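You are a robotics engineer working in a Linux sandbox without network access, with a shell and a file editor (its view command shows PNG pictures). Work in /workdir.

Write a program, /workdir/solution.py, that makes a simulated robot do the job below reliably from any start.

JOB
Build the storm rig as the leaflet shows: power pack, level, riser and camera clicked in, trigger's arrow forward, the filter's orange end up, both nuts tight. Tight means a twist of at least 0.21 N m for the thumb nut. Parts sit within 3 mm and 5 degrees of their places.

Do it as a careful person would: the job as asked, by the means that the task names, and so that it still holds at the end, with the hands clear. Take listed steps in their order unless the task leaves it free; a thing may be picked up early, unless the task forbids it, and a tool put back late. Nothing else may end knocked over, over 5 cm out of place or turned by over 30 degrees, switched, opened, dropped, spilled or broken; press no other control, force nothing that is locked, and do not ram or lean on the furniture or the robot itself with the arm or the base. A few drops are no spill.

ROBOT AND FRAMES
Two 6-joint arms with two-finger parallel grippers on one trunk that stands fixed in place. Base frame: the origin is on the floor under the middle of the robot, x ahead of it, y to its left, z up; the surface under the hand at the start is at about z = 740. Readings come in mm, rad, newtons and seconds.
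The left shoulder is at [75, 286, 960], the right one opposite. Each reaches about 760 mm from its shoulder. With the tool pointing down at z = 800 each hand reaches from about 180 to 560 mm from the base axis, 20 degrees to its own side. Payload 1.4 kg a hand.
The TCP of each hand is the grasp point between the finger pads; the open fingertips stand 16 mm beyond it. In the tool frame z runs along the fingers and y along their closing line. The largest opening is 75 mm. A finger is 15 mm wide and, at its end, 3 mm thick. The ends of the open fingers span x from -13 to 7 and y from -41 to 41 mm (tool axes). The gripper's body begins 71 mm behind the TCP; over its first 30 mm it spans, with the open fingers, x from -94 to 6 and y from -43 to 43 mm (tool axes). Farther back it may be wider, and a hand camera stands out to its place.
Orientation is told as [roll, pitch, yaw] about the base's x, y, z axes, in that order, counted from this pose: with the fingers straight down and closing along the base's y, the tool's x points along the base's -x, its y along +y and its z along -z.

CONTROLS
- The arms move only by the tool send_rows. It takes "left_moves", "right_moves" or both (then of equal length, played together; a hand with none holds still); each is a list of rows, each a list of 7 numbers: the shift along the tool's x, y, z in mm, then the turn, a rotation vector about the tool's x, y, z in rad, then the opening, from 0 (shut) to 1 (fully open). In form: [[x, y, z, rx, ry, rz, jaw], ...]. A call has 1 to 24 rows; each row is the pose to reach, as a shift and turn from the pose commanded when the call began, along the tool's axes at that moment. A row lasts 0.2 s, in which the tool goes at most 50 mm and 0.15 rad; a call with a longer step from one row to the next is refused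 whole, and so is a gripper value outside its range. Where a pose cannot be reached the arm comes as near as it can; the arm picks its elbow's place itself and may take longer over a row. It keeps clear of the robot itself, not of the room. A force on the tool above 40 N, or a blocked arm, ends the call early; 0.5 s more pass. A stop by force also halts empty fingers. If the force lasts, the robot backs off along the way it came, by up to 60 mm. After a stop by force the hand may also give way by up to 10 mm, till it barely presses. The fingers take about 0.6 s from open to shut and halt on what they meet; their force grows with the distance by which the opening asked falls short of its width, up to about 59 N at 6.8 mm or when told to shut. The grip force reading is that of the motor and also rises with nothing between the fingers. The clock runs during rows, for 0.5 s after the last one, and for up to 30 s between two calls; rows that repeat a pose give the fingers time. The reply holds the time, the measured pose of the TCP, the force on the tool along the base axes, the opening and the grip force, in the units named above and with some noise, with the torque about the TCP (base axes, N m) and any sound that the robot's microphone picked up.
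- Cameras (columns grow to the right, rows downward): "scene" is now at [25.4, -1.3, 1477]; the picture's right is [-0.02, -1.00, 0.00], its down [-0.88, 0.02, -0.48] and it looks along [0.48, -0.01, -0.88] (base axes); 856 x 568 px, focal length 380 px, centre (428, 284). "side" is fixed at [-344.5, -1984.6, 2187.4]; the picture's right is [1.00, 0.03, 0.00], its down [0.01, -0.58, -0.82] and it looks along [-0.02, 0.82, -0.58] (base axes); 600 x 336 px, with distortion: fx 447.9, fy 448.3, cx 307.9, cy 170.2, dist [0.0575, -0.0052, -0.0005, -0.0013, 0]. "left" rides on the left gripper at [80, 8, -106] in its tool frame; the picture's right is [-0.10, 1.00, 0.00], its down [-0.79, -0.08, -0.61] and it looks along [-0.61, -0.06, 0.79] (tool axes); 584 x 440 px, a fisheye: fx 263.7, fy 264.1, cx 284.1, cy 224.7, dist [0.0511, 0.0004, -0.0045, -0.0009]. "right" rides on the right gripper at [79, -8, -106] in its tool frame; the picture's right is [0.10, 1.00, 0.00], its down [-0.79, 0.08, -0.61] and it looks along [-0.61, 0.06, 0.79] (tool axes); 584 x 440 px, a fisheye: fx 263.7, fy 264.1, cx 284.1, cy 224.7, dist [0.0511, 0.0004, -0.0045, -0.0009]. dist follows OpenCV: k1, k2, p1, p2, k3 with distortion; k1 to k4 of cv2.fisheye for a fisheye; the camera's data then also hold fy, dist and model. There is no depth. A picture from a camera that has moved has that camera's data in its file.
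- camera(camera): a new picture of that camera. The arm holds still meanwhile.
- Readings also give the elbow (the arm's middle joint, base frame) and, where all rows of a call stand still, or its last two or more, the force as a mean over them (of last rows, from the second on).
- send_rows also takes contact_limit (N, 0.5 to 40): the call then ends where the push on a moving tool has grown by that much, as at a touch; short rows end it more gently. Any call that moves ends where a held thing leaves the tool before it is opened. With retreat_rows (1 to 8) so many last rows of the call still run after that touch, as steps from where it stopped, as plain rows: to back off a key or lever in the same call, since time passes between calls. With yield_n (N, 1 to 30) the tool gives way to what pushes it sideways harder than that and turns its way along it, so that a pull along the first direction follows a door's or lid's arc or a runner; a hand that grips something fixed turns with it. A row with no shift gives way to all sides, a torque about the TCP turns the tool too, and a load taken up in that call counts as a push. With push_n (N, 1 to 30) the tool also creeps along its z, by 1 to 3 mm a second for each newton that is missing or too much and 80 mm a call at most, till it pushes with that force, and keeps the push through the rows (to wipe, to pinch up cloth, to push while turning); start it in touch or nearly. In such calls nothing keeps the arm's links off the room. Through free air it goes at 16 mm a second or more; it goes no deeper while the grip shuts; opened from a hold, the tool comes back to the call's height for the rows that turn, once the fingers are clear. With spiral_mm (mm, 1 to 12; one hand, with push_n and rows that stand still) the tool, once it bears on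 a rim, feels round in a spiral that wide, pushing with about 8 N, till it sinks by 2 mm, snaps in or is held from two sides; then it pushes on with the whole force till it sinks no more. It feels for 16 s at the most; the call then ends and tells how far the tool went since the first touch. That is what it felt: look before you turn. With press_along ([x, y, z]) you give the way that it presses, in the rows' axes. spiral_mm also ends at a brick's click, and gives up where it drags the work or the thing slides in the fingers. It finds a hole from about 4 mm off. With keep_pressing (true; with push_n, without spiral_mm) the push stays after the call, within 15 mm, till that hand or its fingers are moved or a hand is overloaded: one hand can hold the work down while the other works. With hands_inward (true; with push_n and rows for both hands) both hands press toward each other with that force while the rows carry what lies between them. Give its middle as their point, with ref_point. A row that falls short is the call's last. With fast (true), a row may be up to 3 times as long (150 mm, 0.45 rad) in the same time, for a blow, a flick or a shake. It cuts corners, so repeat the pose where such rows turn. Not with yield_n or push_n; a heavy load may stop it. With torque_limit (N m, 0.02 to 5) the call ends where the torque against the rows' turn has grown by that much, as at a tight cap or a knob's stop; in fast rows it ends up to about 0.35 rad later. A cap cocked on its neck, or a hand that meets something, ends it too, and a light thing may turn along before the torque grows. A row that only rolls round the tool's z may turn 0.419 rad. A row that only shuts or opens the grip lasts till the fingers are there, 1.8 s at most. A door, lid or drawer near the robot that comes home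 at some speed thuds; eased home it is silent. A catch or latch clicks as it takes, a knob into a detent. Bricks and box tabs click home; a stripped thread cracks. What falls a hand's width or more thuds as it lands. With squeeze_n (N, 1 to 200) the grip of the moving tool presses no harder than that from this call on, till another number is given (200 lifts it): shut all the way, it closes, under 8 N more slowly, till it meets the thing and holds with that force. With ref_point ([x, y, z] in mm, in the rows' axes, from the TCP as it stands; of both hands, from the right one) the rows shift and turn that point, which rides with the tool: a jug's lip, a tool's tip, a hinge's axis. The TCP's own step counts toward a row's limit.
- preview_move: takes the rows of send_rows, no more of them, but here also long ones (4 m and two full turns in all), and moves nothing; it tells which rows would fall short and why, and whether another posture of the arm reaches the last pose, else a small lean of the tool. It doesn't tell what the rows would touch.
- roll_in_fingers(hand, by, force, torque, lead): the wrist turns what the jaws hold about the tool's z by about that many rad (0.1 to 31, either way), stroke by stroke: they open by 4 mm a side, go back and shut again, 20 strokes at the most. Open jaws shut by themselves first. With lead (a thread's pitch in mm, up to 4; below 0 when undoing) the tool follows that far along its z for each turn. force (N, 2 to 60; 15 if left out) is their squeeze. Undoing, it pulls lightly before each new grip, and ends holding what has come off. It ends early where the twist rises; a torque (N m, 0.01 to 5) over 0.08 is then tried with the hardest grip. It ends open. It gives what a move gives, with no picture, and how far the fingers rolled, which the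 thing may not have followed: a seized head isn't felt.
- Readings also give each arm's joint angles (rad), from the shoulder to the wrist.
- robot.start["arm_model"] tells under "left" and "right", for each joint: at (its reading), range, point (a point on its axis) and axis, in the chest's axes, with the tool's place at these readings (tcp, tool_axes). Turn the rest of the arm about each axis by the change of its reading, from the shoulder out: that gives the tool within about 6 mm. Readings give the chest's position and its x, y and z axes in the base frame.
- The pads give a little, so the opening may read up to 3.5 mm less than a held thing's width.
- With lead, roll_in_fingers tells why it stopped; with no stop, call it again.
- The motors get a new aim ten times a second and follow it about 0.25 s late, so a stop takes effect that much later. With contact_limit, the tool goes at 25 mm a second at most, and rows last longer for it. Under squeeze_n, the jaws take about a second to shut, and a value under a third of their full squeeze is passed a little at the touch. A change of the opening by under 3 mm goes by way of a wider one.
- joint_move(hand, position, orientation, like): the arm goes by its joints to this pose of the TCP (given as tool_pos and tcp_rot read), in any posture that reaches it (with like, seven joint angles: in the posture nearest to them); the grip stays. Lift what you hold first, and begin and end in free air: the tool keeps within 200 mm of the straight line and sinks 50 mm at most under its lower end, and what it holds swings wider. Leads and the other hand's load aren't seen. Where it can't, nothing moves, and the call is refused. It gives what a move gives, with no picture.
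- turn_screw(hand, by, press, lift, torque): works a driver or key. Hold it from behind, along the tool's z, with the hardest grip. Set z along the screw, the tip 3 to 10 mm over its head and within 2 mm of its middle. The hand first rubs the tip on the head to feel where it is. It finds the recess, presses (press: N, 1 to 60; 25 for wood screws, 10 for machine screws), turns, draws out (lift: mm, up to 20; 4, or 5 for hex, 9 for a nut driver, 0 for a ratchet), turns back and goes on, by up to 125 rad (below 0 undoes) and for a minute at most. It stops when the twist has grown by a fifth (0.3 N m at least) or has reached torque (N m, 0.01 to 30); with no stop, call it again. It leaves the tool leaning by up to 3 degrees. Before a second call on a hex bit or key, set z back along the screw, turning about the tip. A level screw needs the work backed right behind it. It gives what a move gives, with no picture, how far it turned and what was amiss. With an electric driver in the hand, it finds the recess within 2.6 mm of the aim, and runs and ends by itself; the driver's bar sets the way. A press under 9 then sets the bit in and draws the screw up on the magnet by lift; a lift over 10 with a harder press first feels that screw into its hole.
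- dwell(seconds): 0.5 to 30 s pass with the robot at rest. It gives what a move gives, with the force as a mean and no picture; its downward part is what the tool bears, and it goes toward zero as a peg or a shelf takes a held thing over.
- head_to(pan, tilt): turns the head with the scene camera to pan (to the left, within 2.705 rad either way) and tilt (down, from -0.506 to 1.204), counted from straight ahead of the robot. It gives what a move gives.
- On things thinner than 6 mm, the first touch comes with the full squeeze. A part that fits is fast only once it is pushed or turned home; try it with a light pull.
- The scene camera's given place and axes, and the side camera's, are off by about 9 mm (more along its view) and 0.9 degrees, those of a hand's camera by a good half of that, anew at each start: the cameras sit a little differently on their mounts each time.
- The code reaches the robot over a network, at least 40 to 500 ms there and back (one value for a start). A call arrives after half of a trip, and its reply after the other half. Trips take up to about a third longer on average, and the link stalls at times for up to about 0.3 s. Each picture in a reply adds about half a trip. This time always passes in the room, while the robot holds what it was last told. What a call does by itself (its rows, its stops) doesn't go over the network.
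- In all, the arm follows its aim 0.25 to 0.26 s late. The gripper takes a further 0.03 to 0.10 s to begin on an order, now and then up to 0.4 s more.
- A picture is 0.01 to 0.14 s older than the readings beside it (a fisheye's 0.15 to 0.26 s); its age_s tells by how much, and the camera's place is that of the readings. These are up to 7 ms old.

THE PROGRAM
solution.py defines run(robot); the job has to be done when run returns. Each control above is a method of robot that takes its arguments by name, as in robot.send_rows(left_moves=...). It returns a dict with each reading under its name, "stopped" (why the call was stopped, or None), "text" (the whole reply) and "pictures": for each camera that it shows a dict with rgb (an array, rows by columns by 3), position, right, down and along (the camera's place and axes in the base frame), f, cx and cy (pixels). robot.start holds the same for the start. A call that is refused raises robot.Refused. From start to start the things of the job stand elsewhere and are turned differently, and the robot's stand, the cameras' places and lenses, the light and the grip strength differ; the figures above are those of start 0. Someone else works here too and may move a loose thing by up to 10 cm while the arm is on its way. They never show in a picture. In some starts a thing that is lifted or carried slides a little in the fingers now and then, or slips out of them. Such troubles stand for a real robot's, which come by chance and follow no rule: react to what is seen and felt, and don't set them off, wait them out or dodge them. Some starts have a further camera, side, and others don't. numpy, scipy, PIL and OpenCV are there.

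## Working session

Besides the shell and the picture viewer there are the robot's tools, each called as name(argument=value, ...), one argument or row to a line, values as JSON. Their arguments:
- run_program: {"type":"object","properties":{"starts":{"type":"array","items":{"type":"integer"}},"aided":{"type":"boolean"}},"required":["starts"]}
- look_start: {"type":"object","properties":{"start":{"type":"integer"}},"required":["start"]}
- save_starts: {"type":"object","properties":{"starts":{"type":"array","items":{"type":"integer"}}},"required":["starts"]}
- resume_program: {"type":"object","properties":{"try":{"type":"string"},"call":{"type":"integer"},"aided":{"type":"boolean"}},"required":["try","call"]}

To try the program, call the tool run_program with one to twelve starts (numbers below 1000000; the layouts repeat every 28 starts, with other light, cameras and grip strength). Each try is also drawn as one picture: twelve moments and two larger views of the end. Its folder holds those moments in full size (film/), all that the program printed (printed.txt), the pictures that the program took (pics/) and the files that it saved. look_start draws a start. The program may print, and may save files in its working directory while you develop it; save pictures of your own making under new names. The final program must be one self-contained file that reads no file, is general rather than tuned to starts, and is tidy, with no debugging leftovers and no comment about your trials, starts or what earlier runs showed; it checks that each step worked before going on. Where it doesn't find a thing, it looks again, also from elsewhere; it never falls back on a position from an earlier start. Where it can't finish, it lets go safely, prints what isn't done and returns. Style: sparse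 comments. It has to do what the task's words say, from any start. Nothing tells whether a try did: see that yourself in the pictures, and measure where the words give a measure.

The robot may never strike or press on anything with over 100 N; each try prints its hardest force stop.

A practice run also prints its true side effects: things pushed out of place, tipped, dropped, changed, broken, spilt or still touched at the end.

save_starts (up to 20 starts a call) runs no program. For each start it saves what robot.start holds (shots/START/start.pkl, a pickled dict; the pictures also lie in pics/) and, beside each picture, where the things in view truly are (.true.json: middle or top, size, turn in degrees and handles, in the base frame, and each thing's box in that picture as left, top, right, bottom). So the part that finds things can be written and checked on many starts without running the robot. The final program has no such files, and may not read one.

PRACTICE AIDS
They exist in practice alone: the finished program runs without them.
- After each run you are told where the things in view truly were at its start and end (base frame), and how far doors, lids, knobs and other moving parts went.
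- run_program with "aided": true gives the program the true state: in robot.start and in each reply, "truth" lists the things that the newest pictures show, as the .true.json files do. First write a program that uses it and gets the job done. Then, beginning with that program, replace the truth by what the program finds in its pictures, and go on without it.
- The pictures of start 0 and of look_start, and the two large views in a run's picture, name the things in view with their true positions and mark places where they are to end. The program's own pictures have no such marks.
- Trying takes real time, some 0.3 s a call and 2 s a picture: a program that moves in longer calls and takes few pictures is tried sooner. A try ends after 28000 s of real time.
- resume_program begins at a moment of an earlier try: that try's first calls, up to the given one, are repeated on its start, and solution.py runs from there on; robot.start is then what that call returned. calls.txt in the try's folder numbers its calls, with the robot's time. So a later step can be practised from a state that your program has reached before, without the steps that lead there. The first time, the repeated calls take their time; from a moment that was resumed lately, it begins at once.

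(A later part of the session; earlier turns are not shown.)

```bash
cd /workdir && cat src/k_job.py
```

```text
# ---------------------------------------------------------------- the job

# A picture or a plan that leaves nothing to go by counts as a setback too.
TROUBLE = Setback, ValueError, IndexError


class Builder(Skills):
    def __init__(self, robot):
        super().__init__(robot)
        self.fitted, self.done, self.attempt, self.placed = {}, 0, None, None
        self.stuck, self.tries, self.vain_searches = set(), Counter(), Counter()

    def busy(self):
        return next((arm for arm in self.arms if arm.held), None)

    # -- looking round

    def tour(self):
        """Gauges both arms against the plate and has a close look at every thing."""
        self.survey()
        if not self.plate.known:
            raise Setback('the plate does not show')
        for arm in self.arms:
            for jaw in (FULL_OPENING, 30):
                arm.jaw = jaw
                self.visit([arm], self.middle(self.plate), (260, 340))
            for thing in self.loose():
                if not thing.examined and thing.kind is not LEAFLET and (thing.T[1, 3] < -40) == (arm.side > 0):
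                    arm.jaw = self.rng.uniform(15, FULL_OPENING)
                    self.visit([arm], self.middle(thing))
        self.search()

    def search(self):
        """Looks with the head, and with the hands for what that does not show: first where it cannot see."""
        view = self.survey()
        xs, ys = np.arange(max(self.table[0, 0], 170) + 20, 720, 40), np.arange(*self.table[:, 1], 40)
        points = grid(xs, ys, [TABLE + 10])
        need = sum((8 * (norm(points - t.T[:3, 3]) < 90) for t in self.things if not t.known), np.ones(len(points)))
        for _ in range(14):
            if view:
                uv, free = view.pixel(points), np.float32(self.unexplained(view))
                need *= np.where(view.shows(uv) & (view.sample(uv, free) > 0.5), 0.15, 1)
            need *= flat_distances(self.layout(), points) > 0
            if all(t.known or t.fallen for t in self.things):
                return
            near = norm(points[:, None] - points) < 110
            best = (near @ need).argmax()
            need[near[best]] *= 0.5
            view = self.visit(self.arms, points[best], (240, 380))
            if view:
                self.find_missing(view, [0.6])

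    def retrieve(self, part):
        """Looks for a part that has fallen: where the head's picture hints at it, under the hand, then all over."""
        head, fall = self.picture(), np.r_[self.middle(part)[:2], TABLE + 10]
        spots = self.odd_spots(head, part, 5)
        hints = [apply(T, part.shape.middle) for merit, T, _ in self.lying_poses(head, part, spots)[:1] if merit > 0.45]
        rest = grid(np.arange(self.table[0, 0] + 40, 680, 150), np.arange(*self.table[:, 1], 150), [TABLE + 10])
        rest = rest[np.argsort(norm(rest - fall))[:12]]
        visited = []
        for point in [*hints, fall, fall, *spots, *rest]:
            eyes = [eye for earlier, eye in visited if norm(point - earlier) < 70]
            if len(eyes) > (point is fall):
                continue
            view = self.visit(self.arms, point, (190, 300), eyes)
            if view:
                visited.append((point, view.camera.T[:3, 3]))
                guesses = self.lying_poses(view, part, self.odd_spots(view, part, 4))
                self.note('guesses', point, [(round(m, 2), apply(T, part.shape.middle).round().tolist(), round(np.degrees(lean_of(T)))) for m, T, _ in guesses[:3]])
                if guesses and guesses[0][0] > 0.33 and self.inspect(part, view, guesses):
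                    return
        self.vain_searches[part] += 1

    def inspect(self, part, view, guesses):
        """Makes out from several sides how a fallen part lies."""
        part.reset(None, guesses[0][1], 3 * ADRIFT)
        point, near = self.middle(part), 110 + 1.3 * part.shape.reach
        foot = point - part.shape.reach / 3 * EZ * (part.kind is not POST)
        sights, eyes, guesses = [], [], guesses[:3]
        try:
            for again in (False, True, True):
                if again:
                    part.known = True
                    view = self.visit(self.arms, point, (near, near + 70), eyes)
                    guesses += self.lying_poses(view, part, [foot])[:3] if view else []
                if view:
                    sights.append((self.match(view, part), inv(view.camera.T)))
                    eyes.append(view.camera.T[:3, 3])
        finally:
            part.known = False
        if self.decide(part, sights, guesses):
            return True
        part.not_at.append(point[:2])
        return False

    # -- making room

    def pick_ways(self, part, layout):
        def chastened(found):
            return {key: cost + 1.5 * sum(part.setbacks[k] for k in key) for key, cost in found.items()}
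        found = chastened(ways(pick_costs, self.arms, part.kind, part.T, layout))
        if part.kind in FILTERS and abs(part.T[2, 1]) > 0.99:
            found |= chastened(flush_ways(self.arms, part.kind, part.T, layout))
        if part.parent is None and (part.fallen or min(found.values(), default=np.inf) > 5):
            found |= chastened(odd_ways(self.arms, part.kind, part.T, layout, self.rng))
        return found

    def easy_ways(self, kind):
        return {(arm, grip): 0 for arm in self.arms for grip in usable_grips(kind) if grip.cost < 0.2}

    def take_up(self, part, way):
        self.attempt = part, way
        self.pick(part, way)

    def shift_aside(self, part, later):
        """Sets a part where it stands clear of a later layout. False if there is no way to."""
        layout = without(self.layout(part), part)
        way, spot = stopover(part.kind, self.pick_ways(part, layout), self.easy_ways(part.kind), layout, later,
                             self.table, self.rng)
        self.note('aside', part.kind.name, way and way.cost)
        if way:
            self.take_up(part, way)
            self.put_down(way.arm, spot)
        return way is not None

    def movable(self):
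        return [t for t in self.loose() if t.kind.grips and t is not self.plate and not t.fallen]

    def rig_for(self, part, plate=None):
        return rig_before(steps_of(part.kind)[-1], self.plate.T if plate is None else plate)

    def clear_the_rig(self):
        """Shifts the parts that would be hard to take once the rig has grown beside them."""
        for part in self.movable():
            rig, case = self.rig_for(part), (self.arms, part.kind, part.T)
            if (self.tries[part, self.plate] < 2 and np.isinf(pick_cost(*case, rig, True))
                    and pick_cost(*case, rig) > pick_cost(*case, {}) + 0.3):
                self.tries[part, self.plate] += self.shift_aside(part, rig)

    def draw_nearer(self, part):
        if part.parent is not None or not (part.fallen or part.kind.top) or self.tries[part] > 4:
            return False
        way, shift = drag_plan(self.arms, part, without(self.layout(part), part), self.table, self.rng)
        if way:
            self.note('drag', part.kind.name, shift, way.cost)
            self.attempt = part, way
            self.tries[part] += 1
            self.drag(part, way, shift)
        return way is not None

    def clear_way_to(self, part):
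        layout = without(self.layout(part), part)
        now = min(self.pick_ways(part, layout).values(), default=np.inf)
        for other in sorted(self.movable(), key=lambda t: -t.shape.reach):
            if other is not part and norm(other.T[:3, 3] - part.T[:3, 3]) < 350 and self.tries[part, other] < 2:
                found = self.pick_ways(part, without(layout, other))
                if min(found.values(), default=np.inf) < now - 0.7:
                    self.tries[part, other] += 1
                    if self.shift_aside(other, {**self.rig_for(other), **lane(min(found, key=found.get)[0], part.T)}):
                        return True
        return False

    def get_at(self, part):
        """Draws a part nearer or shifts what bars the way to it; the latter first if the part might tip."""
        remedies = [self.draw_nearer, self.clear_way_to]
        tall = not part.fallen and part.shape.hi[2] > 20
        return any(remedy(part) for remedy in (remedies[::-1] if tall else remedies))

    def place_plate(self):
        plate = self.plate
        if self.busy():
            self.put_back(self.busy())
        goal, blockers = plate_plan(self.arms, plate, self.layout(), self.table, set(self.movable()) - self.stuck)
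        self.note('plate', plate.T[:2, 3], np.degrees(yaw_of(plate.T)), goal[:2, 3], np.degrees(yaw_of(goal)), [t.kind.name for t in blockers])
        swept = {Ghost(PLATE.shape, i): (T, 10) for i, T in enumerate(slide(plate.T, goal, 6))}
        for part in blockers:
            if not (part.known and self.shift_aside(part, {**swept, **self.rig_for(part, goal)})):
                self.stuck |= {part} if part.known else set()
                raise Setback(f'the {part.kind.name} cannot be shifted')
        if max(gap(plate.T, goal) * np.array([1, 100])) > 5:
            way = plate_way(self.arms, plate, slide(plate.T, goal, 9), self.layout())
            if way is None:
                raise Setback('the plate cannot be slid into reach')
            self.slide_plate(way, goal)
            if max(gap(plate.T, goal) * np.array([1, 200])) > 20:
                raise Setback('the plate did not follow the hand')
        self.placed = plate.T

    # -- the steps

    def seat_of(self, step):
        kind, under, at = STEPS[step]
        return Seat(self.plate if under is None else self.fitted[under], pose(at), kind.entry, kind.drop)

    def candidates(self, step):
        """The parts that may serve for a step; one that sits badly on the rig comes first."""
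        parts = [t for t in self.present() if t.kind is STEPS[step][0] and t not in self.fitted.values()]
        return [t for t in parts if t.rides_on(self.plate)] or parts

    def seat_ways(self, step, part):
        base, at, _, _ = self.seat_of(step)
        return ways(seat_costs, self.arms, part.kind, base.T @ at, without(self.layout(base), part), True)

    def passing(self, part, first, second):
        """A meeting of the hands that leads on: to a `second` way, to one that can right the part, or to any."""
        kind, layout = part.kind, without(self.layout(), part)
        grips = usable_grips(kind) + any_grips(kind)
        takers = {(arm, grip): grip.cost + cost for grip, cost in zip(grips, cost_to_go(kind, grips))
                  for arm in self.arms if cost < STAGE + PASSING}
        plan = meeting(kind, first, {**takers, **second}, layout, self.table, self.rng)
        if plan is None:
            goals = sorted(second, key=second.get)[:8]
            helpers = {(self.other(arm), grip): PASSING + grip.cost for grip in grips[-150:] for arm, goal in goals
                       if hand_gap(grip, goal) > HANDS_APART + 3}
            plan = meeting(kind, first, helpers, layout, self.table, self.rng)
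        return plan

    def onward(self, part, first, second, limit=np.inf):
        """The best way on from the `first` ways to the `second`: by a spot on the table, or from hand to hand."""
        kind, layout, best = part.kind, without(self.layout(part), part), (limit, None, None)
        least = min(first.values(), default=np.inf) + min(second.values(), default=np.inf)
        for rest, cost, links in sorted(zip(kind.rests, *righting(kind)), key=lambda item: item[1]):
            if least + 2 + cost < best[0]:
                takers = {(arm, grip): cost + grip.cost for arm in self.arms for grip in links} if cost else second
                way, spot = stopover(kind, first, takers, layout, {}, self.table, self.rng, rest)
                best = min(best, (way.cost + 2, way, spot) if way else best, key=lambda option: option[0])
        if least + PASSING + 4 < best[0]:
            plan = self.passing(part, first, second)
            best = min(best, (plan.cost + PASSING, plan.give, plan) if plan else best, key=lambda option: option[0])
        return best

    def choose(self, step):
        """The part to take for a step, how, and what to do with it if it has to be gripped anew."""
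        options = []
        for part in self.candidates(step):
            first, second = self.pick_ways(part, without(self.layout(part), part)), self.seat_ways(step, part)
            way = best_way(first, second)
            if way:
                options.append((way.cost, way, None, part))
            if way is None or way.cost > 4 and part.kind not in RACKED:
                options.append((*self.onward(part, first, second, way.cost if way else np.inf), part))
        return min((option for option in options if option[1]), key=lambda option: option[0], default=[None] * 4)[1:]

    def take_for(self, step):
        name = STEPS[step][0].name
        if not self.candidates(step):
            raise Setback(f'no {name} is in sight')
        way, then, part = self.choose(step)
        if way:
            self.note('step', step, name, way.arm.name, np.degrees(lean_of(part.T @ way.grip.T @ TOOL_DOWN)).round(), round(way.cost, 1), then is not None)
            self.take_up(part, way)
            self.hand_on(way.arm, then)
        elif not any(self.get_at(part) for part in self.candidates(step)):
            for part in self.candidates(step):
                if part.fallen:
                    part.question()
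            raise Setback(f'there is no way to bring a {name} to its place')

    def hand_on(self, arm, then):
        if isinstance(then, Meeting):
            self.note('pass', arm.held.kind.name, then.take.arm.name, then.T[:3, 3], round(then.cost, 1), then.take.grip.fine)
            self.pass_on(then)
        elif then is not None:
            self.note('down', round(np.degrees(lean_of(then))))
            self.put_down(arm, then)

    def regrip(self, arm, step):
        """Sets the held part down to take it anew, or passes it to the other hand."""
        then = self.onward(arm.held, {(arm, self.actual_grip(arm)): 0}, self.seat_ways(step, arm.held))[2]
        if then is None:
            raise Setback(f'the {arm.held.kind.name} cannot be gripped anew')
        self.hand_on(arm, then)

    def serves(self, costs, arm, base, at):
        """Whether the hand's grip will do to put its part at a place on `base`."""
        found = costs(arm, self.actual_grip(arm), arm.held.kind, base.T @ at, self.layout(base), 0)
        return arm.grip.fine and np.isfinite(found.min())

    def fetch(self, step):
        """Gets the step's part into a hand, with a grip that serves at its seat."""
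        kind, (base, at, _, _) = STEPS[step][0], self.seat_of(step)
        if not self.busy():
            self.clear_the_rig()
        for _ in range(9):
            arm = self.busy()
            if arm is None:
                self.take_for(step)
            elif arm.held.kind is not kind or arm.failures > 1:
                self.put_back(arm)
            elif self.serves(seat_costs, arm, base, at):
                return arm
            else:
                self.regrip(arm, step)
        raise Setback(f'the {kind.name} cannot be gripped as its place asks')

    def put_back(self, arm):
        """Returns the held part to its stand, to a free spot on the table, or to where it lay."""
        part, kind, grip = arm.held, arm.held.kind, self.actual_grip(arm)
        if kind in RACKED:
            stand, local = part.rack
            if self.serves(pick_costs, arm, stand, local):
                return self.insert(arm, Seat(stand, local, (kind.lift - 8) * EZ, 0.0))
            return self.put_down(arm, part.haunts[0])
        spot = stopover(kind, {(arm, grip): 0}, self.easy_ways(kind), self.layout(part), self.rig_for(part),
                        self.table, self.rng)[1]
        self.put_down(arm, part.haunts[0] if spot is None else spot)

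    def hover(self, part, step):
        """Brings an empty hand over a part that lies in its seat."""
        seat, found = self.seat_of(step), self.seat_ways(step, part)
        if not found:
            raise Setback(f'no hand can get at the {part.kind.name}')
        arm, grip = min(found, key=found.get)
        T = seat.base.T @ seat.at
        twin = self.best_twin(seat_costs, arm, grip, part.kind, T, without(self.layout(seat.base), part))
        self.go(arm, backed(raised(T, max(0, short_of(seat, part))) @ twin @ grip.T, NUT_BACK_OFF + 15))
        self.catch = None
        return arm

    def adopt(self, part, step):
        """Takes a part that has fallen into its seat as put there."""
        arm, seat = self.hover(part, step), self.seat_of(step)
        doubtful = short_of(seat, part) > 2
        self.set_seated(part, seat)
        self.finish(arm, part, seat, doubtful)

    def relatch(self):
        """Presses the camera's stack home again, since one of its catches has been heard to open."""
        step = max(step for step in self.fitted if STEPS[step][0] in (CAMERA, TRIGGER))
        self.press_home(self.hover(self.fitted[step], step), self.fitted[step], True)
        if self.sprung:
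            raise Setback('the camera and its riser do not click in again')

    def do_step(self, step):
        if step <= steps_of(RISER)[0] and max(gap(self.plate.T, self.placed) * np.array([1, 200])) > 18:
            self.place_plate()
        if self.sprung and steps_of(CAMERA)[0] < step <= steps_of(ROOF)[0] and not self.busy():
            self.relatch()
        seat = self.seat_of(step)
        if not (step in self.fitted and self.fitted[step].known):
            self.fitted.pop(step, None)
            part = next((t for t in self.candidates(step) if t.fallen and t.parent is None and lies_in(seat, t)), None)
            if part and not self.busy() and self.seat_ways(step, part):
                self.adopt(part, step)
            else:
                arm = self.fetch(step)
                part = arm.held
                self.insert(arm, seat)
            self.fitted[step] = part
        if STEPS[step][0] is NUT:
            self.screw(self.fitted[step], seat)

    # -- setbacks

    def withdraw(self, arm):
        if not arm.held and arm.opening > arm.jaw + 1.5:
            self.set_jaw(arm, min(arm.opening + 10, FULL_OPENING))
        if clearance(arm, arm.q[None], arm.opening, self.obstacles(arm))[0][0] < 12:
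            self.back_off(arm, 30)
        self.park(arm)

    def recover(self, thorough):
        """Takes the hands away and looks at everything. `thorough`: what is missing may have been knocked over."""
        if self.busy():
            self.busy().failures += 1
            self.survey()
            return
        if self.attempt:
            part, way = self.attempt
            part.setbacks.update([way.arm, way.grip])
            if part.known and part not in self.fitted.values() and (part.fallen or part.setbacks.total() == 6):
                part.question()
        self.attempt = None
        for arm in self.arms:
            self.withdraw(arm)
        self.search()
        for part in self.things:
            if not part.known and part.kind.rests and (part.fallen or thorough) and self.vain_searches[part] < 3:
                self.retrieve(part)

    def persist(self, action, *arguments, tries=9):
        for attempt in range(tries):
            try:
                if attempt:
                    self.recover(attempt > 1)
                action(*arguments)
                self.attempt = None
                return
            except TROUBLE as setback:
                self.note('trace', '' if isinstance(setback, Setback) else traceback.format_exc()[-700:])
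                print(f'Setback: {setback}.')
        raise Setback('too many setbacks')

    def build(self):
        for action in (self.swing_clear, self.tour, self.place_plate):
            self.persist(action)
        for step in range(len(STEPS)):
            self.persist(self.do_step, step)
            self.done += 1

    def leave(self):
        """Lets go of what a hand still holds and takes both hands clear."""
        for arm in self.arms:
            for action in (self.put_back, self.put_back, self.release, self.withdraw, self.withdraw):
                try:
                    if arm.held or action == self.withdraw:
                        action(arm)
                except TROUBLE as setback:
                    print(f'Setback: {setback}.')

    def release(self, arm):
        lowest = apply(arm.held.T, arm.held.shape.skin)[:, 2].min()
        try:
            self.straight(arm, raised(arm.T, TABLE - lowest - 3), 5, contact_limit=5)
        finally:
            self.let_go(arm, 8)


def run(robot):
    builder = Builder(robot)
    try:
        builder.build()
    except TROUBLE as setback:
        print(f'Stopped: {setback}.')
    builder.leave()
    left = [kind.name for kind, _, _ in STEPS[builder.done:]]
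    print('Not done: ' + ', '.join(left) + '.' if left else 'The storm rig is built.')
```

```bash
cd /workdir && sed -n 1,440p src/g_plan.py
```

```text
# ---------------------------------------------------------------- planning

Way = namedtuple('Way', 'cost arm grip')
Meeting = namedtuple('Meeting', 'cost give take hold T')
Ghost = namedtuple('Ghost', 'shape number')
BACK_OFF, NUT_BACK_OFF, HOVER, CRUISE, HANDS_APART = 55.0, 28.0, 10.0, 18.0, 6.0
# What it costs to set a part down and take it anew, and to pass it from hand to hand.
STAGE, PASSING = 6.0, 9.0


def open_for(grip, play=9.0):
    return min(FULL_OPENING, grip.width + 2 * play)


@lru_cache(None)
def usable_grips(kind):
    """The grips at which the hand touches the part with its pads alone."""
    def free(grip, opening, backs, least):
        balls = hand_balls(opening)
        X = apply(backed(grip.T, np.array(backs)), balls[:, :3])
        return (kind.shape.distance(X.reshape(-1, 3)).reshape(len(backs), -1) - balls[:, 3]).min() > least
    return [g for g in kind.grips if free(g, g.width + 1, [0], 0) and free(g, open_for(g), range(0, 60, 8), 1.5)]


def distances(layout, X, r, horizon=45.0):
    """From balls at X (..., 3) to the table and to a layout: {thing: (pose, doubt)}."""
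    shape, r = X.shape[:-1], np.broadcast_to(r, X.shape[:-1]).ravel()
    X = X.reshape(-1, 3)
    d = np.full(len(X), horizon)
    for thing, (T, doubt) in layout.items():
        s = thing.shape
        local = (X - T[:3, 3]) @ T[:3, :3]
        outside = np.maximum(s.lo - local, local - s.hi)
        near = np.flatnonzero(np.maximum(np.maximum(outside[:, 0], outside[:, 1]), outside[:, 2]) - r - doubt < d)
        if len(near):
            d[near] = np.minimum(d[near], s.distance(local[near]) - r[near] - doubt)
    return d.reshape(shape)


def arm_balls(arm, q, opening, load=()):
    """Places (n, m, 3) and radii of the balls that fill the hand, its load, the wrist and the forearm."""
    upper, fore, wrist, tool = arm.kin.frames(q)
    hand = np.vstack([hand_balls(opening), np.c_[np.reshape(load, (-1, 3)), np.zeros(len(load))]])
    groups = ((tool, hand), (wrist, WRIST_BALLS), (fore, FOREARM_BALLS))
    X = np.concatenate([apply(T, B[:, :3]) for T, B in groups], 1)
    return X, np.concatenate([B[:, 3] for _, B in groups]), len(hand), (upper[:, :3, 3], fore[:, :3, 3])


def body(arm, q, opening):
    """An arm as a layout."""
    links = UPPER_BALLS, FOREARM_BALLS, WRIST_BALLS, hand_balls(opening)
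    return {Ghost(Balls(balls), 0): place for balls, place in zip(links, zip(arm.kin.frames(q), (20, 20, 15, 0)))}


def clearance(arm, q, opening, layout, load=()):
    """How far the arm stays from things and from the table, and whether it keeps off the robot."""
    X, r, hand, upper_arm = arm_balls(arm, q, opening, load)
    things, table = distances(layout, X, r).min(1), (X[..., 2] - r).min(1) - TABLE
    own = [SHELF.distance(X.reshape(-1, 3)).reshape(X.shape[:2]) - r - 9,
           segment_distance(X, (-60, 0, 800), (-60, 0, 1600)) - r - 60,
           segment_distance(X[:, :hand], *upper_arm) - r[:hand] - 38]
    own += [segment_distance(X[:, :hand + 1], (60, y, 860), (60, y, 958)) - r[:hand + 1] - 72 for y in (-300, 300)]
    return things, table, np.min([d.min(1) for d in own], 0)


def grip_costs(arm, grip, kind, T, layout, offsets, play=9.0, margin=1.0, back=BACK_OFF):
    """For each twin of a part at T: the cost of holding it by `grip`, also when it is moved by `offsets`."""
    tools = kind.twins @ grip.T
    backs = backed(tools[:, None], back * np.array([0.35, 0.7, 1]))
    carried = pose(offsets) @ tools[:, None]
    q = arm.kin.joints(T @ np.concatenate([carried, pose(offsets[0]) @ backs], 1))
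    room = joint_room(q).min(1)
    costs, fit = np.full(len(tools), np.inf), np.flatnonzero(room > 0.045 * margin)
    if len(fit):
        things, table, own = (d.reshape(len(fit), -1).min(1)
                              for d in clearance(arm, q[fit].reshape(-1, 6), open_for(grip, play), layout))
        cost = grip.cost + 2 * np.clip(1 - room[fit] / 0.35, 0, 1) ** 2 + 3 * np.clip(1 - things / 14, 0, 1) ** 2
        costs[fit] = np.where(np.min([things, table, own], 0) > 5 * margin - 3.5, cost, np.inf)
    return costs


def lift_offsets(kind):
    return np.outer([0, 0.5, 1], (kind.lift + HOVER) * EZ)


def seat_offsets(kind):
    start = kind.entry + HOVER * unit(kind.entry)
    return np.array([kind.drop * EZ, (kind.drop * EZ + start) / 2, start, start + 10 * EZ])


def pick_costs(arm, grip, kind, T, layout, margin=1.0):
    return grip_costs(arm, grip, kind, T, layout, lift_offsets(kind) @ T[:3, :3], 9.0, margin)


def seat_costs(arm, grip, kind, T, layout, margin=1.0):
    back = NUT_BACK_OFF if kind is NUT else BACK_OFF
    return grip_costs(arm, grip, kind, T, layout, seat_offsets(kind), 4.0, margin, back)


def feasible(costs):
    return {key: cost for key, cost in costs.items() if np.isfinite(cost)}


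def ways(costs, arms, kind, T, layout, fine=False):
    """The cost of each (arm, grip) that works at T."""
    return feasible({(arm, grip): costs(arm, grip, kind, T, layout).min()
                     for arm in arms for grip in usable_grips(kind) if grip.fine or not fine})


def padded(layout, extra):
    return {thing: (T, doubt + extra) for thing, (T, doubt) in layout.items()}


def pick_cost(arms, kind, T, layout, fine=False):
    """What it costs to take a part at T with some room to spare."""
    best = np.inf
    for grip in sorted(usable_grips(kind), key=lambda grip: grip.cost):
        if grip.cost < best and (grip.fine or not fine):
            best = min(best, *(pick_costs(arm, grip, kind, T, padded(layout, 7)).min() for arm in arms))
    return best


def roomy(arm, tools, opening, layout):
    """Which of many tool poses the arm can take, and what their lack of room costs."""
    q, balls = arm.kin.joints(tools), hand_balls(opening)
    lowest = (tools[:, 2, :3] @ balls[:, :3].T - balls[:, 3]).min(1) + tools[:, 2, 3]
    index = np.flatnonzero((joint_room(q) > 0.06) & (lowest > TABLE + 2))[:1500]
    things, table, own = clearance(arm, q[index], opening, layout)
    cost = 3 * np.clip(1 - things / 20, 0, 1) ** 2 + 2 * np.clip(1 - joint_room(q[index]) / 0.35, 0, 1) ** 2
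    free = np.min([things, table, own], 0) > 2
    return index[free], cost[free]


def pinches(kind, grip, slack=1.5):
    """Whether both fingertips would bear on the part, and nothing else of the hand."""
    def gaps(T, opening):
        balls = hand_balls(opening)
        return kind.shape.distance(apply(T, balls[:, :3])) - balls[:, 3], balls
    inside, balls = gaps(grip.T, grip.width - 4)
    pads = [(inside < 0) & (balls[:, 2] > -10) & (side * balls[:, 1] > 0) for side in (-1, 1)]
    return (min(pad.sum() for pad in pads) > 2 and gaps(grip.T, grip.width + slack)[0].min() > 0
            and all(gaps(backed(grip.closing().T, back), open_for(grip))[0].min() > 2 for back in (0, 15, 35)))


@lru_cache(None)
def any_grips(kind, count=500):
    """Grips from all sides, each across one of the part's solids, or across all that lie between the pads."""
    def across(T):
        hits = (shape.cast(apply(T, 200 * way), -way[None] @ T[:3, :3].T) for way in (EY, -EY))
        (a, i, m), (b, j, n) = (next(zip(*hit)) for hit in hits)
        on_lever = kind is RISER and RED in (shape.solids[i]['colour'], shape.solids[j]['colour'])
        if on_lever or np.isinf(a + b) or (m - n) @ T[:3, 1] < 1.9:
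            return T, np.inf
        return T @ pose((b - a) / 2 * EY), 400 - a - b
    shape, rng, grips = kind.shape, np.random.default_rng(0), []
    sizes = np.sort(shape.halves, 1)[:, 1:].prod(1)
    for i in rng.choice(len(sizes), 12 * count, p=sizes / sizes.sum()):
        half, axis = shape.halves[i], rng.integers(3)
        point = rng.uniform(-half, half) * (np.arange(3) != axis) * (EZ if shape.radii[i] and axis < 2 else 1)
        T = (inv(shape.to_blocks[i]) @ spin(2, rng.uniform(-PI, PI) * (shape.radii[i] > 0))
             @ pose(point, np.roll(np.eye(3), axis - 1, 0))
             @ spin(2, PI * rng.integers(2)) @ spin(1, rng.uniform(-PI, PI)))
        options = (Grip(backed(T, 8), width, False, 4 + (0.01 + 0.2 * kind.mass) * norm(T[:3, 3] - shape.middle))
                   for T, width in ((T, 2 * half[axis]), across(T)) if width < 68)
        grips += itertools.islice((grip for grip in options if pinches(kind, grip)), 1)
        if len(grips) == count:
            break
    return grips


@lru_cache(None)
def flush_grips(kind):
    """Grips from edge to edge for a filter that lies flat. It is as wide as the open jaws, so they end above it."""
    grips = []
    for turn, tilt, quarter in grid([PI / 2, -PI / 2], [-0.25, 0, 0.3, 0.55], [0, 1][:1 + (kind is DARK_FILTER)]):
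        height = 3 + 8 * (np.cos(tilt) + abs(np.sin(tilt)))
        T = backed(pose(kind.shape.middle) @ spin(0, PI / 2) @ spin(2, turn), height) @ spin(1, -tilt)
        grips.append(Grip(backed(T, 8), FULL_OPENING, False, 4 + 12 * tilt ** 2, tuple(quarter * PI / 2 * T[1, :3])))
    return grips


def flush_ways(arms, kind, T, layout):
    return feasible({(arm, grip): pick_costs(arm, grip.closing(), kind, T, layout).min()
                     for arm in arms for grip in flush_grips(kind)})


def varied_grips(kind, count, rng, skew):
    """Random variants of a part's grips, not yet checked."""
    bases = usable_grips(kind) + any_grips(kind)
    picks = rng.integers(len(bases), size=count)
    wobble = rng.uniform(-1, 1, (count, 5)) * rng.uniform(size=(count, 1)) ** 0.5
    tools = np.array([grip.T for grip in bases])[picks] @ pose(8 * EZ + wobble[:, :2] @ [(6, 0, 0), (0, 0, 4)])
    tools = backed(rng.choice(kind.twins, count) @ tools @ spin(1, 0.35 * wobble[:, 2]), 8)
    return [Grip(T, base.width, False, max(4, base.cost) + 0.7 * abs(x) + 1.5 * skew * np.hypot(a, b),
                 (skew * a * (0.5 if base.width < 5 else 0.15), 0, skew * b * 0.2))
            for T, base, (x, _, _, a, b) in zip(tools, map(bases.__getitem__, picks), wobble)]


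def headroom(kind, grips, rests):
    """(rests, grips): how far the open hand stays off the table when the part lies in each of these rests."""
    balls, ups = hand_balls(0), (np.array(rests)[:, None] @ kind.twins)[..., 2, :]
    rooms = []
    for grip in grips:
        up = ups @ grip.T
        shut = (up[..., :3] @ balls[:, :3].T - balls[:, 3]).min(-1) + up[..., 3]
        lowest = shut - np.abs(up[..., 1]) * open_for(grip) / 2
        rooms.append(np.where(up[..., 2] < -0.2, lowest, -np.inf).max(1))
    return np.reshape(rooms, (-1, len(ups))).T


@lru_cache(None)
def righting(kind):
    """For each rest: what it costs to get the part from there into a fine grip, and the grips that lead on."""
    costs = np.array([0 if rest[2, 2] > 0.99 or kind is POST else np.inf for rest in kind.rests])
    grips, links = varied_grips(kind, 25000, np.random.default_rng(0), 0), [[] for _ in costs]
    rooms = headroom(kind, grips, kind.rests)
    for cost in (STAGE, 2 * STAGE):
        onward = np.minimum(rooms, rooms[costs < cost].max(0, initial=-np.inf))
        for rest in np.flatnonzero(np.isinf(costs)):
            fit = [replace(g, cost=g.cost + 3 * max(1 - room / 12, 0) ** 2)
                   for g, room in zip(grips, onward[rest]) if room > 2.5]
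            links[rest] = list(itertools.islice((g for g in sorted(fit, key=lambda g: g.cost) if pinches(kind, g)), 24))
            costs[rest] = cost if len(links[rest]) > 3 else np.inf
    return costs, links


def cost_to_go(kind, grips):
    """What it will cost to get from each of these grips to a fine one, by way of the table."""
    costs = np.where(headroom(kind, grips, kind.rests) > 2.5, righting(kind)[0][:, None], np.inf)
    return STAGE + costs.min(0, initial=PASSING)


def odd_ways(arms, kind, T, layout, rng):
    """Like `ways`, with grips from any side and a little askew, for a part that is hard to get at."""
    links = [replace(grip, T=twin @ grip.T) for grips in righting(kind)[1] for grip in grips for twin in kind.twins]
    grips, found = links + varied_grips(kind, 20000, rng, 1), {}
    skews = pose(8 * EZ) @ twist([(0, 0, 0, *grip.skew) for grip in grips]) @ pose(-8 * EZ)
    tools = T @ np.array([grip.T for grip in grips]) @ skews
    for arm in arms:
        index, cost = roomy(arm, tools, min(open_for(grip) for grip in kind.grips), layout)
        fit = [grips[i] for i in index]
        cost += [grip.cost for grip in fit]
        for order in (cost + cost_to_go(kind, fit), cost + 6 * tools[index, 2, 2] ** 2):
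            for grip in itertools.islice((fit[i] for i in np.argsort(order) if pinches(kind, fit[i])), 30):
                found[arm, grip] = pick_costs(arm, grip.closing(), kind, T, layout).min()
    return feasible(found)


def best_way(first, second):
    both = [Way(first[key] + second[key], *key) for key in first if key in second]
    return min(both, key=lambda way: way.cost, default=None)


def reach_costs(kind, keys, poses, offsets):
    """A quick bound from reach alone: the cost (poses, keys) of each (arm, grip)."""
    costs = np.empty((len(poses), len(keys)))
    for i, (arm, grip) in enumerate(keys):
        tools = pose(offsets[[0, -1]])[:, None] @ kind.twins[::2 if kind.round else 1] @ grip.T
        room = joint_room(arm.kin.joints(poses[:, None, None] @ tools)).min(1).max(1)
        costs[:, i] = np.where(room > 0.05, grip.cost + 2 * np.clip(1 - room / 0.35, 0, 1) ** 2, np.inf)
    return costs


def without(layout, *things):
    return {t: place for t, place in layout.items() if isinstance(t, Ghost) or not any(map(t.rides_on, things))}


def footprint(shape, rest=np.eye(4)):
    points = apply(rest, shape.skin) * (1, 1, 0)
    return points[np.unique(np.round(points / 16), axis=0, return_index=True)[1]]


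def flat_distances(layout, X):
    """From points to the outlines of things, as seen from above."""
    d = np.full(X.shape[:-1], np.inf)
    for thing, (T, doubt) in layout.items():
        x, y, _ = T[:3, np.abs(T[2, :3]).argmin()]
        axes = spin(2, np.arctan2(y, x))[:3, :2]
        own, local = apply(T, thing.shape.skin) @ axes, X @ axes
        outside = np.maximum(own.min(0) - local, local - own.max(0))
        d = np.minimum(d, norm(np.maximum(outside, 0)) + np.minimum(outside.max(-1), 0) - doubt)
    return d


def fall_risk(X, layout, table):
    """How badly a part would land if it slipped at these points."""
    beyond = np.maximum(table[0] - X[..., :2], X[..., :2] - table[1]).max(-1)
    height = np.abs(X[..., 2] - TABLE)
    return (height / 60) ** 1.5 + 3 * (flat_distances(layout, X) < 15) + np.clip(12 + beyond / 5, 0, 25)


def free_spots(kind, rest, layout, table, rng, count=250):
    """Poses on the table with room around them, and how much."""
    lo, hi = np.maximum(table[0], (200, -800)), np.minimum(table[1], (620, 800))
    x, y = rng.uniform(lo, hi, (int(count * (8 + kind.shape.reach / 5)), 2)).T
    poses = standing(x, y, rng.uniform(-PI, PI, len(x)))
    X = apply(poses, footprint(kind.shape, rest))
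    inside = np.minimum(X[..., :2] - table[0], table[1] - X[..., :2]).min((1, 2))
    room = np.minimum(flat_distances(layout, X).min(1), np.minimum(inside, X[..., 0].min(1) - 190) + 5)
    keep = np.flatnonzero(room > 15)[:count]
    return poses[keep] @ rest, room[keep]


def stopover(kind, first, second, layout, later, table, rng, rest=np.eye(4)):
    """A spot that one of the `first` ways can serve, and one of the `second` can take from with `later` in place."""
    def fitting(found, least):
        rooms = headroom(kind, [grip for _, grip in found], [rest])[0]
        return sorted((key for key, room in zip(found, rooms) if room > least), key=found.get)[:14]
    layouts, sides = (padded(layout, 2), padded({**layout, **later}, 2)), (fitting(first, 0), fitting(second, 2))
    spots, room = free_spots(kind, rest, layouts[1], table, rng) if all(sides) else ((), ())
    if not len(spots):
        return None, None
    bounds = [reach_costs(kind, keys, spots, lift_offsets(kind) @ rest[:3, :3]) + [found[key] for key in keys]
              for found, keys in zip((first, second), sides)]
    extra = 2 * np.clip(1 - room / 60, 0, 1)
    bound = bounds[0].min(1) + bounds[1].min(1) + extra
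    best = np.inf, None, None
    for i in np.argsort(bound)[:40]:
        if bound[i] >= best[0] - 0.5:
            break
        put, take = (best_way(found, {key: pick_costs(*key, kind, raised(spots[i], spare), things).min()
                                      for key in (keys[j] for j in np.argsort(b[i])[:4])})
                     for found, keys, b, things, spare in zip((first, second), sides, bounds, layouts, (2, 0)))
        if put.cost + take.cost + extra[i] < best[0]:
            best = put.cost + take.cost + extra[i], put._replace(cost=put.cost + take.cost), spots[i]
    return best[1:]


def hand_gap(give, take):
    """How far two hands stay apart while one closes in on a part and the other then leaves it."""
    def between(staying, moving):
        near, far = Balls(hand_balls(staying.width)), hand_balls(open_for(moving))
        X = apply(inv(staying.T) @ backed(moving.T, np.array([0, 10, 25, BACK_OFF])), far[:, :3])
        return (near.distance(X.reshape(-1, 3)).reshape(4, -1) - far[:, 3]).min()
    return min(between(give, take), between(take, give))


def meeting(kind, first, second, layout, table, rng, count=1200):
    """How one of the `first` ways can pass a part to one of the `second` in the air; None if none can."""
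    places = pose(rng.uniform((250, -200, TABLE + 50), (540, 200, TABLE + 300), (count, 3)))
    risk, layout = 0.4 * fall_risk(places[:, :3, 3], layout, table), padded(layout, 12)
    places = places @ twist(rng.normal(size=(count, 6)) * 0.3) @ spin(1, rng.uniform(-PI, PI, count))
    pairs = [(a, b) for a in first for b in second if a[0] is not b[0]]
    order = np.argsort([first[a] + second[b] for a, b in pairs] + rng.uniform(0, 5, len(pairs)))
    found, tried = [], 0
    for (giver, give), (taker, take) in (pairs[k] for k in np.repeat(order, min(3, len(kind.twins)))[:2500]):
        hold = replace(take, T=rng.choice(kind.twins) @ take.T)
        apart = hand_gap(give, hold)
        if apart < HANDS_APART:
            continue
        # The hands come at the part each from its own side.
        facing = Rotation.align_vectors([(0, giver.side, 0)], [give.T[:3, 2] - hold.T[:3, 2]])[0].as_matrix()
        poses = places @ pose(R=facing) @ pose(-give.T[:3, 3])
        q, p = (arm.kin.joints(poses[:, None] @ backed(grip.T, np.array([0, 0.5, 1]) * BACK_OFF))
                for arm, grip in ((giver, give), (taker, hold)))
        room = np.minimum(joint_room(q), joint_room(p)).min(1)
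        costs = (first[giver, give] + second[taker, take] + 20 / apart
                 + np.where(room > 0.12, risk + 3 * np.clip(1 - room / 0.4, 0, 1) ** 2, np.inf))
        load = apply(inv(give.T), kind.shape.skin)
        for i in np.argsort(costs)[:min(12, np.isfinite(costs).sum())]:
            rooms = (clearance(giver, q[i, :1], give.width, layout, load),
                     clearance(giver, q[i], open_for(give), {**layout, **body(taker, p[i, 0], take.width)}),
                     clearance(taker, p[i], open_for(take), {**layout, **body(giver, q[i, 0], give.width)}))
            if (np.hstack(rooms).min(1) > (HANDS_APART - 2, 20, 10)).all():
                found.append(Meeting(costs[i], Way(costs[i], giver, give), Way(0, taker, take), hold.T, poses[i]))
                break
        tried += 1
        if len(found) >= 12 or tried >= 80:
            break
    return min(found, key=lambda plan: plan.cost, default=None)


def drag_plan(arms, part, layout, table, rng, count=20000):
    """How shut fingertips can draw a part to where it can be picked up: the way, and the shift."""
    def handy(T, room):
        if not part.fallen:
            return np.isfinite(pick_cost(arms, kind, T, layout))
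        if kind in FILTERS:
            flat = levelled(min(T @ kind.twins @ inv(kind.rests[0]), key=lean_of)) @ kind.rests[0]
            return bool(flush_ways(arms, kind, flat, padded(layout, 7)))
        x, y, _ = apply(T, kind.shape.middle)
        return rooms[-1] > room and 250 < np.hypot(x - 60, abs(y) - 300) < 440

    kind, T, outline = part.kind, part.T, footprint(part.shape, part.T)
    X = apply(T, kind.shape.skin)
    top = X[(X[:, 2] - 0.08 * norm(X - X.mean(0))).argmax()] if part.fallen else apply(T, kind.top)
    top = np.maximum(top, (-np.inf, -np.inf, TABLE + 6))
    heading, lean, roll = rng.uniform((-PI, 0, -PI), (PI, 1.15, PI), (count, 3)).T
    tools = inv(T) @ backed(pose(top) @ spin(2, heading) @ spin(1, lean) @ TOOL_DOWN @ spin(2, roll), FINGER[0, 0])
    hooks = sorted((cost + lean[i], k, i)
                   for k, arm in enumerate(arms) for i, cost in zip(*roomy(arm, T @ tools, 0, layout)))
    for room, length, bearing in grid([35, 18], [50, 80, 120, 160, 220], np.arange(0, 6.2, 0.3)) if hooks else ():
        shifts = np.outer(np.arange(0, length + 1, 10), [np.cos(bearing), np.sin(bearing), 0])
        path, swept = pose(shifts) @ T, outline + shifts[:, None]
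        rooms = flat_distances(layout, swept).min(1)
        inside = np.minimum(swept[-1, :, :2] - np.maximum(table[0], (195, -1000)), table[1] - swept[-1, :, :2]).min()
        if (inside > 5 and (rooms >= np.minimum(8, rooms[0] + 0.15 * norm(shifts))).all()
                and all(handy(end, room) for end in path[[-1, -4] if room > 30 else [-1]])):
            for cost, k, i in hooks[:30]:
                poses = np.concatenate([path, raised(path[[0, -1]], 25)]) @ tools[i]
                if len(roomy(arms[k], poses, 0, layout)[0]) == len(poses):
                    return Way(cost, arms[k], Grip(tools[i], 0, False, cost)), shifts[-1]
    return None, None


def joint_line(arm, a, b, step=9.0):
    ends = arm.told(np.array([a, b]))
    length = norm(ends[0, :3, 3] - ends[1, :3, 3]) + 150 * norm(b - a)
    return np.linspace(a, b, int(length / step) + 2)


def waypoints(arm, ends, count, rng):
    """Joint readings through which a way between two ends may lead."""
    A, B = arm.kin.frames(ends)[3]
    lifted = [raised(backed(T, back), height)
              for T in (A, B) for back, height in ((0, 12), (0, 30), (0, 70), (0, 130), (50, 0), (90, 40))]
    mixed = ends[0] + rng.uniform(-0.15, 1.15, (count, 1)) * (ends[1] - ends[0])
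    level = arm.kin.frames(mixed)[3]
    level[:, :2, 3] += rng.normal(size=(count, 2)) * 50
    level[:, 2, 3] = min(A[2, 3], B[2, 3]) + (abs(A[2, 3] - B[2, 3]) + 40) * rng.uniform(size=count) ** 2
    mixed += rng.normal(size=(count, 6)) * 0.25 - rng.uniform(size=(count, 1)) * (0, 0.7, 0.3, -0.5, 0, 0)
    near = ends[rng.integers(2, size=count)]
    near += rng.uniform(size=(count, 1)) * (rng.normal(size=(count, 6)) * 0.2 - (0, 0.6, 0, -0.3, 0, 0))
    nodes = np.vstack([arm.kin.joints(np.vstack([lifted, level])), mixed, near])
    return nodes[joint_room(nodes) > 0.03]


def route(arm, goal, opening, layout, load, floor, risk, rng):
    """Joint readings that lead the arm to `goal`, closely spaced, and the room at each; None if there is no way."""
    ends = np.array([arm.q, goal])
    tips = arm.kin.frames(ends)[3]

    def rooms(q):
        things, table, own = clearance(arm, q, opening, layout, load)
        return np.stack([things, table + TABLE - floor, own + CRUISE], 1)
    at_ends = rooms(ends)

    def fits(q):
        away = norm(arm.kin.frames(q)[3][:, None, :3, 3] - tips[:, :3, 3])
        needed = np.minimum(CRUISE, (at_ends - 1.5 + np.maximum(away - 10, 0)[..., None] * (0.25, 0.5, 0.25)).min(1))
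```

```bash
cd /workdir && python tmp/sd.py '039_start171' 1 | cut -c1-220 | tail -60; cat src/e_arm.py
```

```text
== 039_start171 aside-roof aside-nut 79!left arm fell short of its way. aside-nut 86!left arm fell short of its way. aside-nut levelr0[1] packr20[9] >0 packr10[0] weighl0[1] drag-weigh 233!left arm fell short of its way.
# ---------------------------------------------------------------- arm model

LIMITS = np.array([[-2.583, 3.019], [-1.536, 2.059], [0.45, 3.054], [-1.536, 1.536], [0.15, 2.99], [-2.059, 2.059]])
UPPER_ARM, FOREARM, ELBOW_BEND, WRIST = 264.0, np.hypot(60, 245), np.arctan2(60, 245), 74.0
FLANGE = pose((44, 0, 166.4))
TOOL_DOWN = pose(R=np.diag([-1.0, 1, -1]))
FULL_OPENING = 75.0
# Sections of a finger: z, back x, front x, thickness.
FINGER = np.array([(16, -5.3, 4.5, 2.9), (2, -17.8, 4.7, 5.2), (-14, -28.2, 5.6, 7.8), (-34, -41.1, 5.0, 16.9),
                   (-52, -57.1, 5.4, 23.9), (-62, -95, 7, 25), (-76, -95, 7, 25)])


def link_frames(side, q):
    """Frames of the upper arm, forearm, wrist and tool for joint angles (..., 6)."""
    q = np.moveaxis(q, -1, 0)
    upper = pose((60, -300 * side, 960)) @ spin(2, side * q[0]) @ pose((20, 0, 0)) @ spin(1, q[1])
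    fore = upper @ pose((0, 0, UPPER_ARM)) @ spin(1, q[2])
    wrist = fore @ pose((-60, 0, 245)) @ spin(1, q[3]) @ pose((0, 0, WRIST))
    tool = wrist @ spin(0, side * q[4]) @ spin(1, q[5]) @ spin(0, -side * PI / 2) @ FLANGE
    return upper, fore, wrist, tool


def joint_angles(side, T):
    hand = T @ inv(FLANGE) @ spin(0, side * PI / 2)
    x, y, z = np.moveaxis(hand[..., :3, 3] - (60, -300 * side, 960), -1, 0)
    heading = np.arctan2(y, x)
    M = spin(2, -heading) @ hand
    pitch = np.arctan2(side * M[..., 0, 1], side * M[..., 2, 1]) % (2 * PI)
    r, z = np.hypot(x, y) - 20 - WRIST * np.sin(pitch), z - WRIST * np.cos(pitch)
    elbow = np.arccos(np.clip((r * r + z * z - UPPER_ARM ** 2 - FOREARM ** 2) / (2 * UPPER_ARM * FOREARM), -1, 1))
    shoulder = np.arctan2(r, z) - np.arctan2(FOREARM * np.sin(elbow), UPPER_ARM + FOREARM * np.cos(elbow))
    swing, roll = np.arccos(np.clip(M[..., 1, 1], -1, 1)), np.arctan2(side * M[..., 1, 0], -side * M[..., 1, 2])
    elbow = elbow + ELBOW_BEND
    return np.stack([side * heading, shoulder, elbow, pitch - shoulder - elbow, swing, roll], -1)


def joint_room(q):
    return np.minimum(q - LIMITS[:, 0], LIMITS[:, 1] - q).min(-1)


def levers(q):
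    """How far the hand's weight acts from each joint, in units of 300 mm."""
    pitch = q[..., 1:4].sum(-1)
    wrist = (WRIST + 76 * np.sin(q[..., 4])) * np.sin(pitch)
    elbow = wrist + FOREARM * np.sin(q[..., 1] + q[..., 2] - ELBOW_BEND)
    roll = -76 * np.cos(q[..., 4]) * np.cos(pitch)
    return np.stack([0 * roll, elbow + UPPER_ARM * np.sin(q[..., 1]), elbow, wrist, roll, 0 * roll], -1) / 300


class Kinematics:
    """The true pose of a tool for its joint readings."""
    OFFSET, SAG, BASE, TIP, SLACK, LOAD = (slice(k, k + 6) for k in range(0, 36, 6))
    MEAN = np.r_[np.zeros(6), 0, 0, 0.02, 0.03, 0.01, 0, np.zeros(6), 2.4, 0, -2.9, np.zeros(15)]
    SPREAD = np.r_[0.01, 0.01, 0.015, 0.035, 0.03, 0.04, 0, 0.01, 0.01, 0.015, 0.02, 0,
                   9, 4, 4, 0.008, 0.008, 0.003, 2, 1.5, 2, 0.005, 0.005, 0.005, np.full(6, 0.002), np.zeros(6)]

    def __init__(self, side, values):
        self.side, self.values = side, values
        root = pose((60, -300 * side, 960))
        self.base, self.tip = root @ twist(values[..., self.BASE]) @ inv(root), twist(values[..., self.TIP])

    def bend(self, q):
        v = self.values
        return v[..., self.OFFSET] + v[..., self.SLACK] + (v[..., self.SAG] + v[..., self.LOAD]) * levers(q)

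    def frames(self, q):
        *links, tool = (self.base @ T for T in link_frames(self.side, q + self.bend(q)))
        return *links, tool @ self.tip

    def joints(self, T):
        true = joint_angles(self.side, inv(self.base) @ T @ inv(self.tip))
        return true - self.bend(true - self.bend(true - self.bend(true)))


def finger_shape(side, sections):
    rings = [[(b, 0, z), (f, 0, z), (f, side * t, z), (b, side * 0.6 * t, z)][::side] for z, b, f, t in sections]
    return Shape([prism(BLACK, low, high) for high, low in zip(rings, rings[1:])])


FINGER_TIPS = {side: finger_shape(side, FINGER[:5]) for side in (-1, 1)}
FINGER_ROOTS = {side: finger_shape(side, np.array([(-49, -58, 8, 25), (-76, -95, 10, 28)])) for side in (-1, 1)}
GRIPPER_BODY = Shape([box(BLACK, (-95, 10), 92, (-125, -62))], 20)


def fingers(shapes, opening):
    return [(shape, pose((0, side * opening / 2, 0))) for side, shape in shapes.items()]


def finger_balls():
    balls = []
    for z in (14.5, 9, 2, -6, -15, -26, -39, -53, -68):
        back, front, thick = (np.interp(-z, -FINGER[:, 0], FINGER[:, k]) for k in (1, 2, 3))
        r, back = thick / 2, back - 3
        balls += [(x, r, z, r) for x in np.linspace(back + r, front + 1 - r, int((front - back) / (7 + r)) + 2)]
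    return np.array(balls)


FINGER_BALLS = finger_balls()
# Balls (x, y, z, radius) that fill each link, in the link's frame.
HAND_BALLS = np.array([(x, y, -82, 16) for x in (-80, -55, -30, -7) for y in (-31, 0, 31)]
                      + [(-44, 0, z, 33) for z in (-105, -135, -166)]
                      + [(-82, 0, -108, 18), (5, 0, -120, 16), (30, 0, -120, 16), (55, 0, -120, 18), (88, 0, -118, 26)])
WRIST_BALLS = np.array([(-72, 0, 0, 42), (-35, 0, -25, 35), (0, 0, -74, 45)])
FOREARM_BALLS = np.array([(0, 0, 0, 55), (-50, 0, 10, 58), (-50, 0, 55, 55), (-55, 0, 100, 50), (-60, 0, 145, 46),
                          (-60, 0, 190, 44)])
UPPER_BALLS = np.array([(0, 0, z, 45) for z in range(-90, 220, 50)])


def hand_balls(opening):
    finger = FINGER_BALLS + (0, opening / 2, 0, 0)
    return np.vstack([finger, finger * (1, -1, 1, 1), HAND_BALLS])


def segment_distance(X, a, b):
    """From points (n, m, 3) to the segments from a to b, each (3) or (n, 3)."""
    a, d = np.asarray(a, float)[..., None, :], (np.asarray(b, float) - a)[..., None, :]
    s = np.clip(((X - a) * d).sum(-1) / (d * d).sum(-1), 0, 1)
    return norm(X - a - s[..., None] * d)
```

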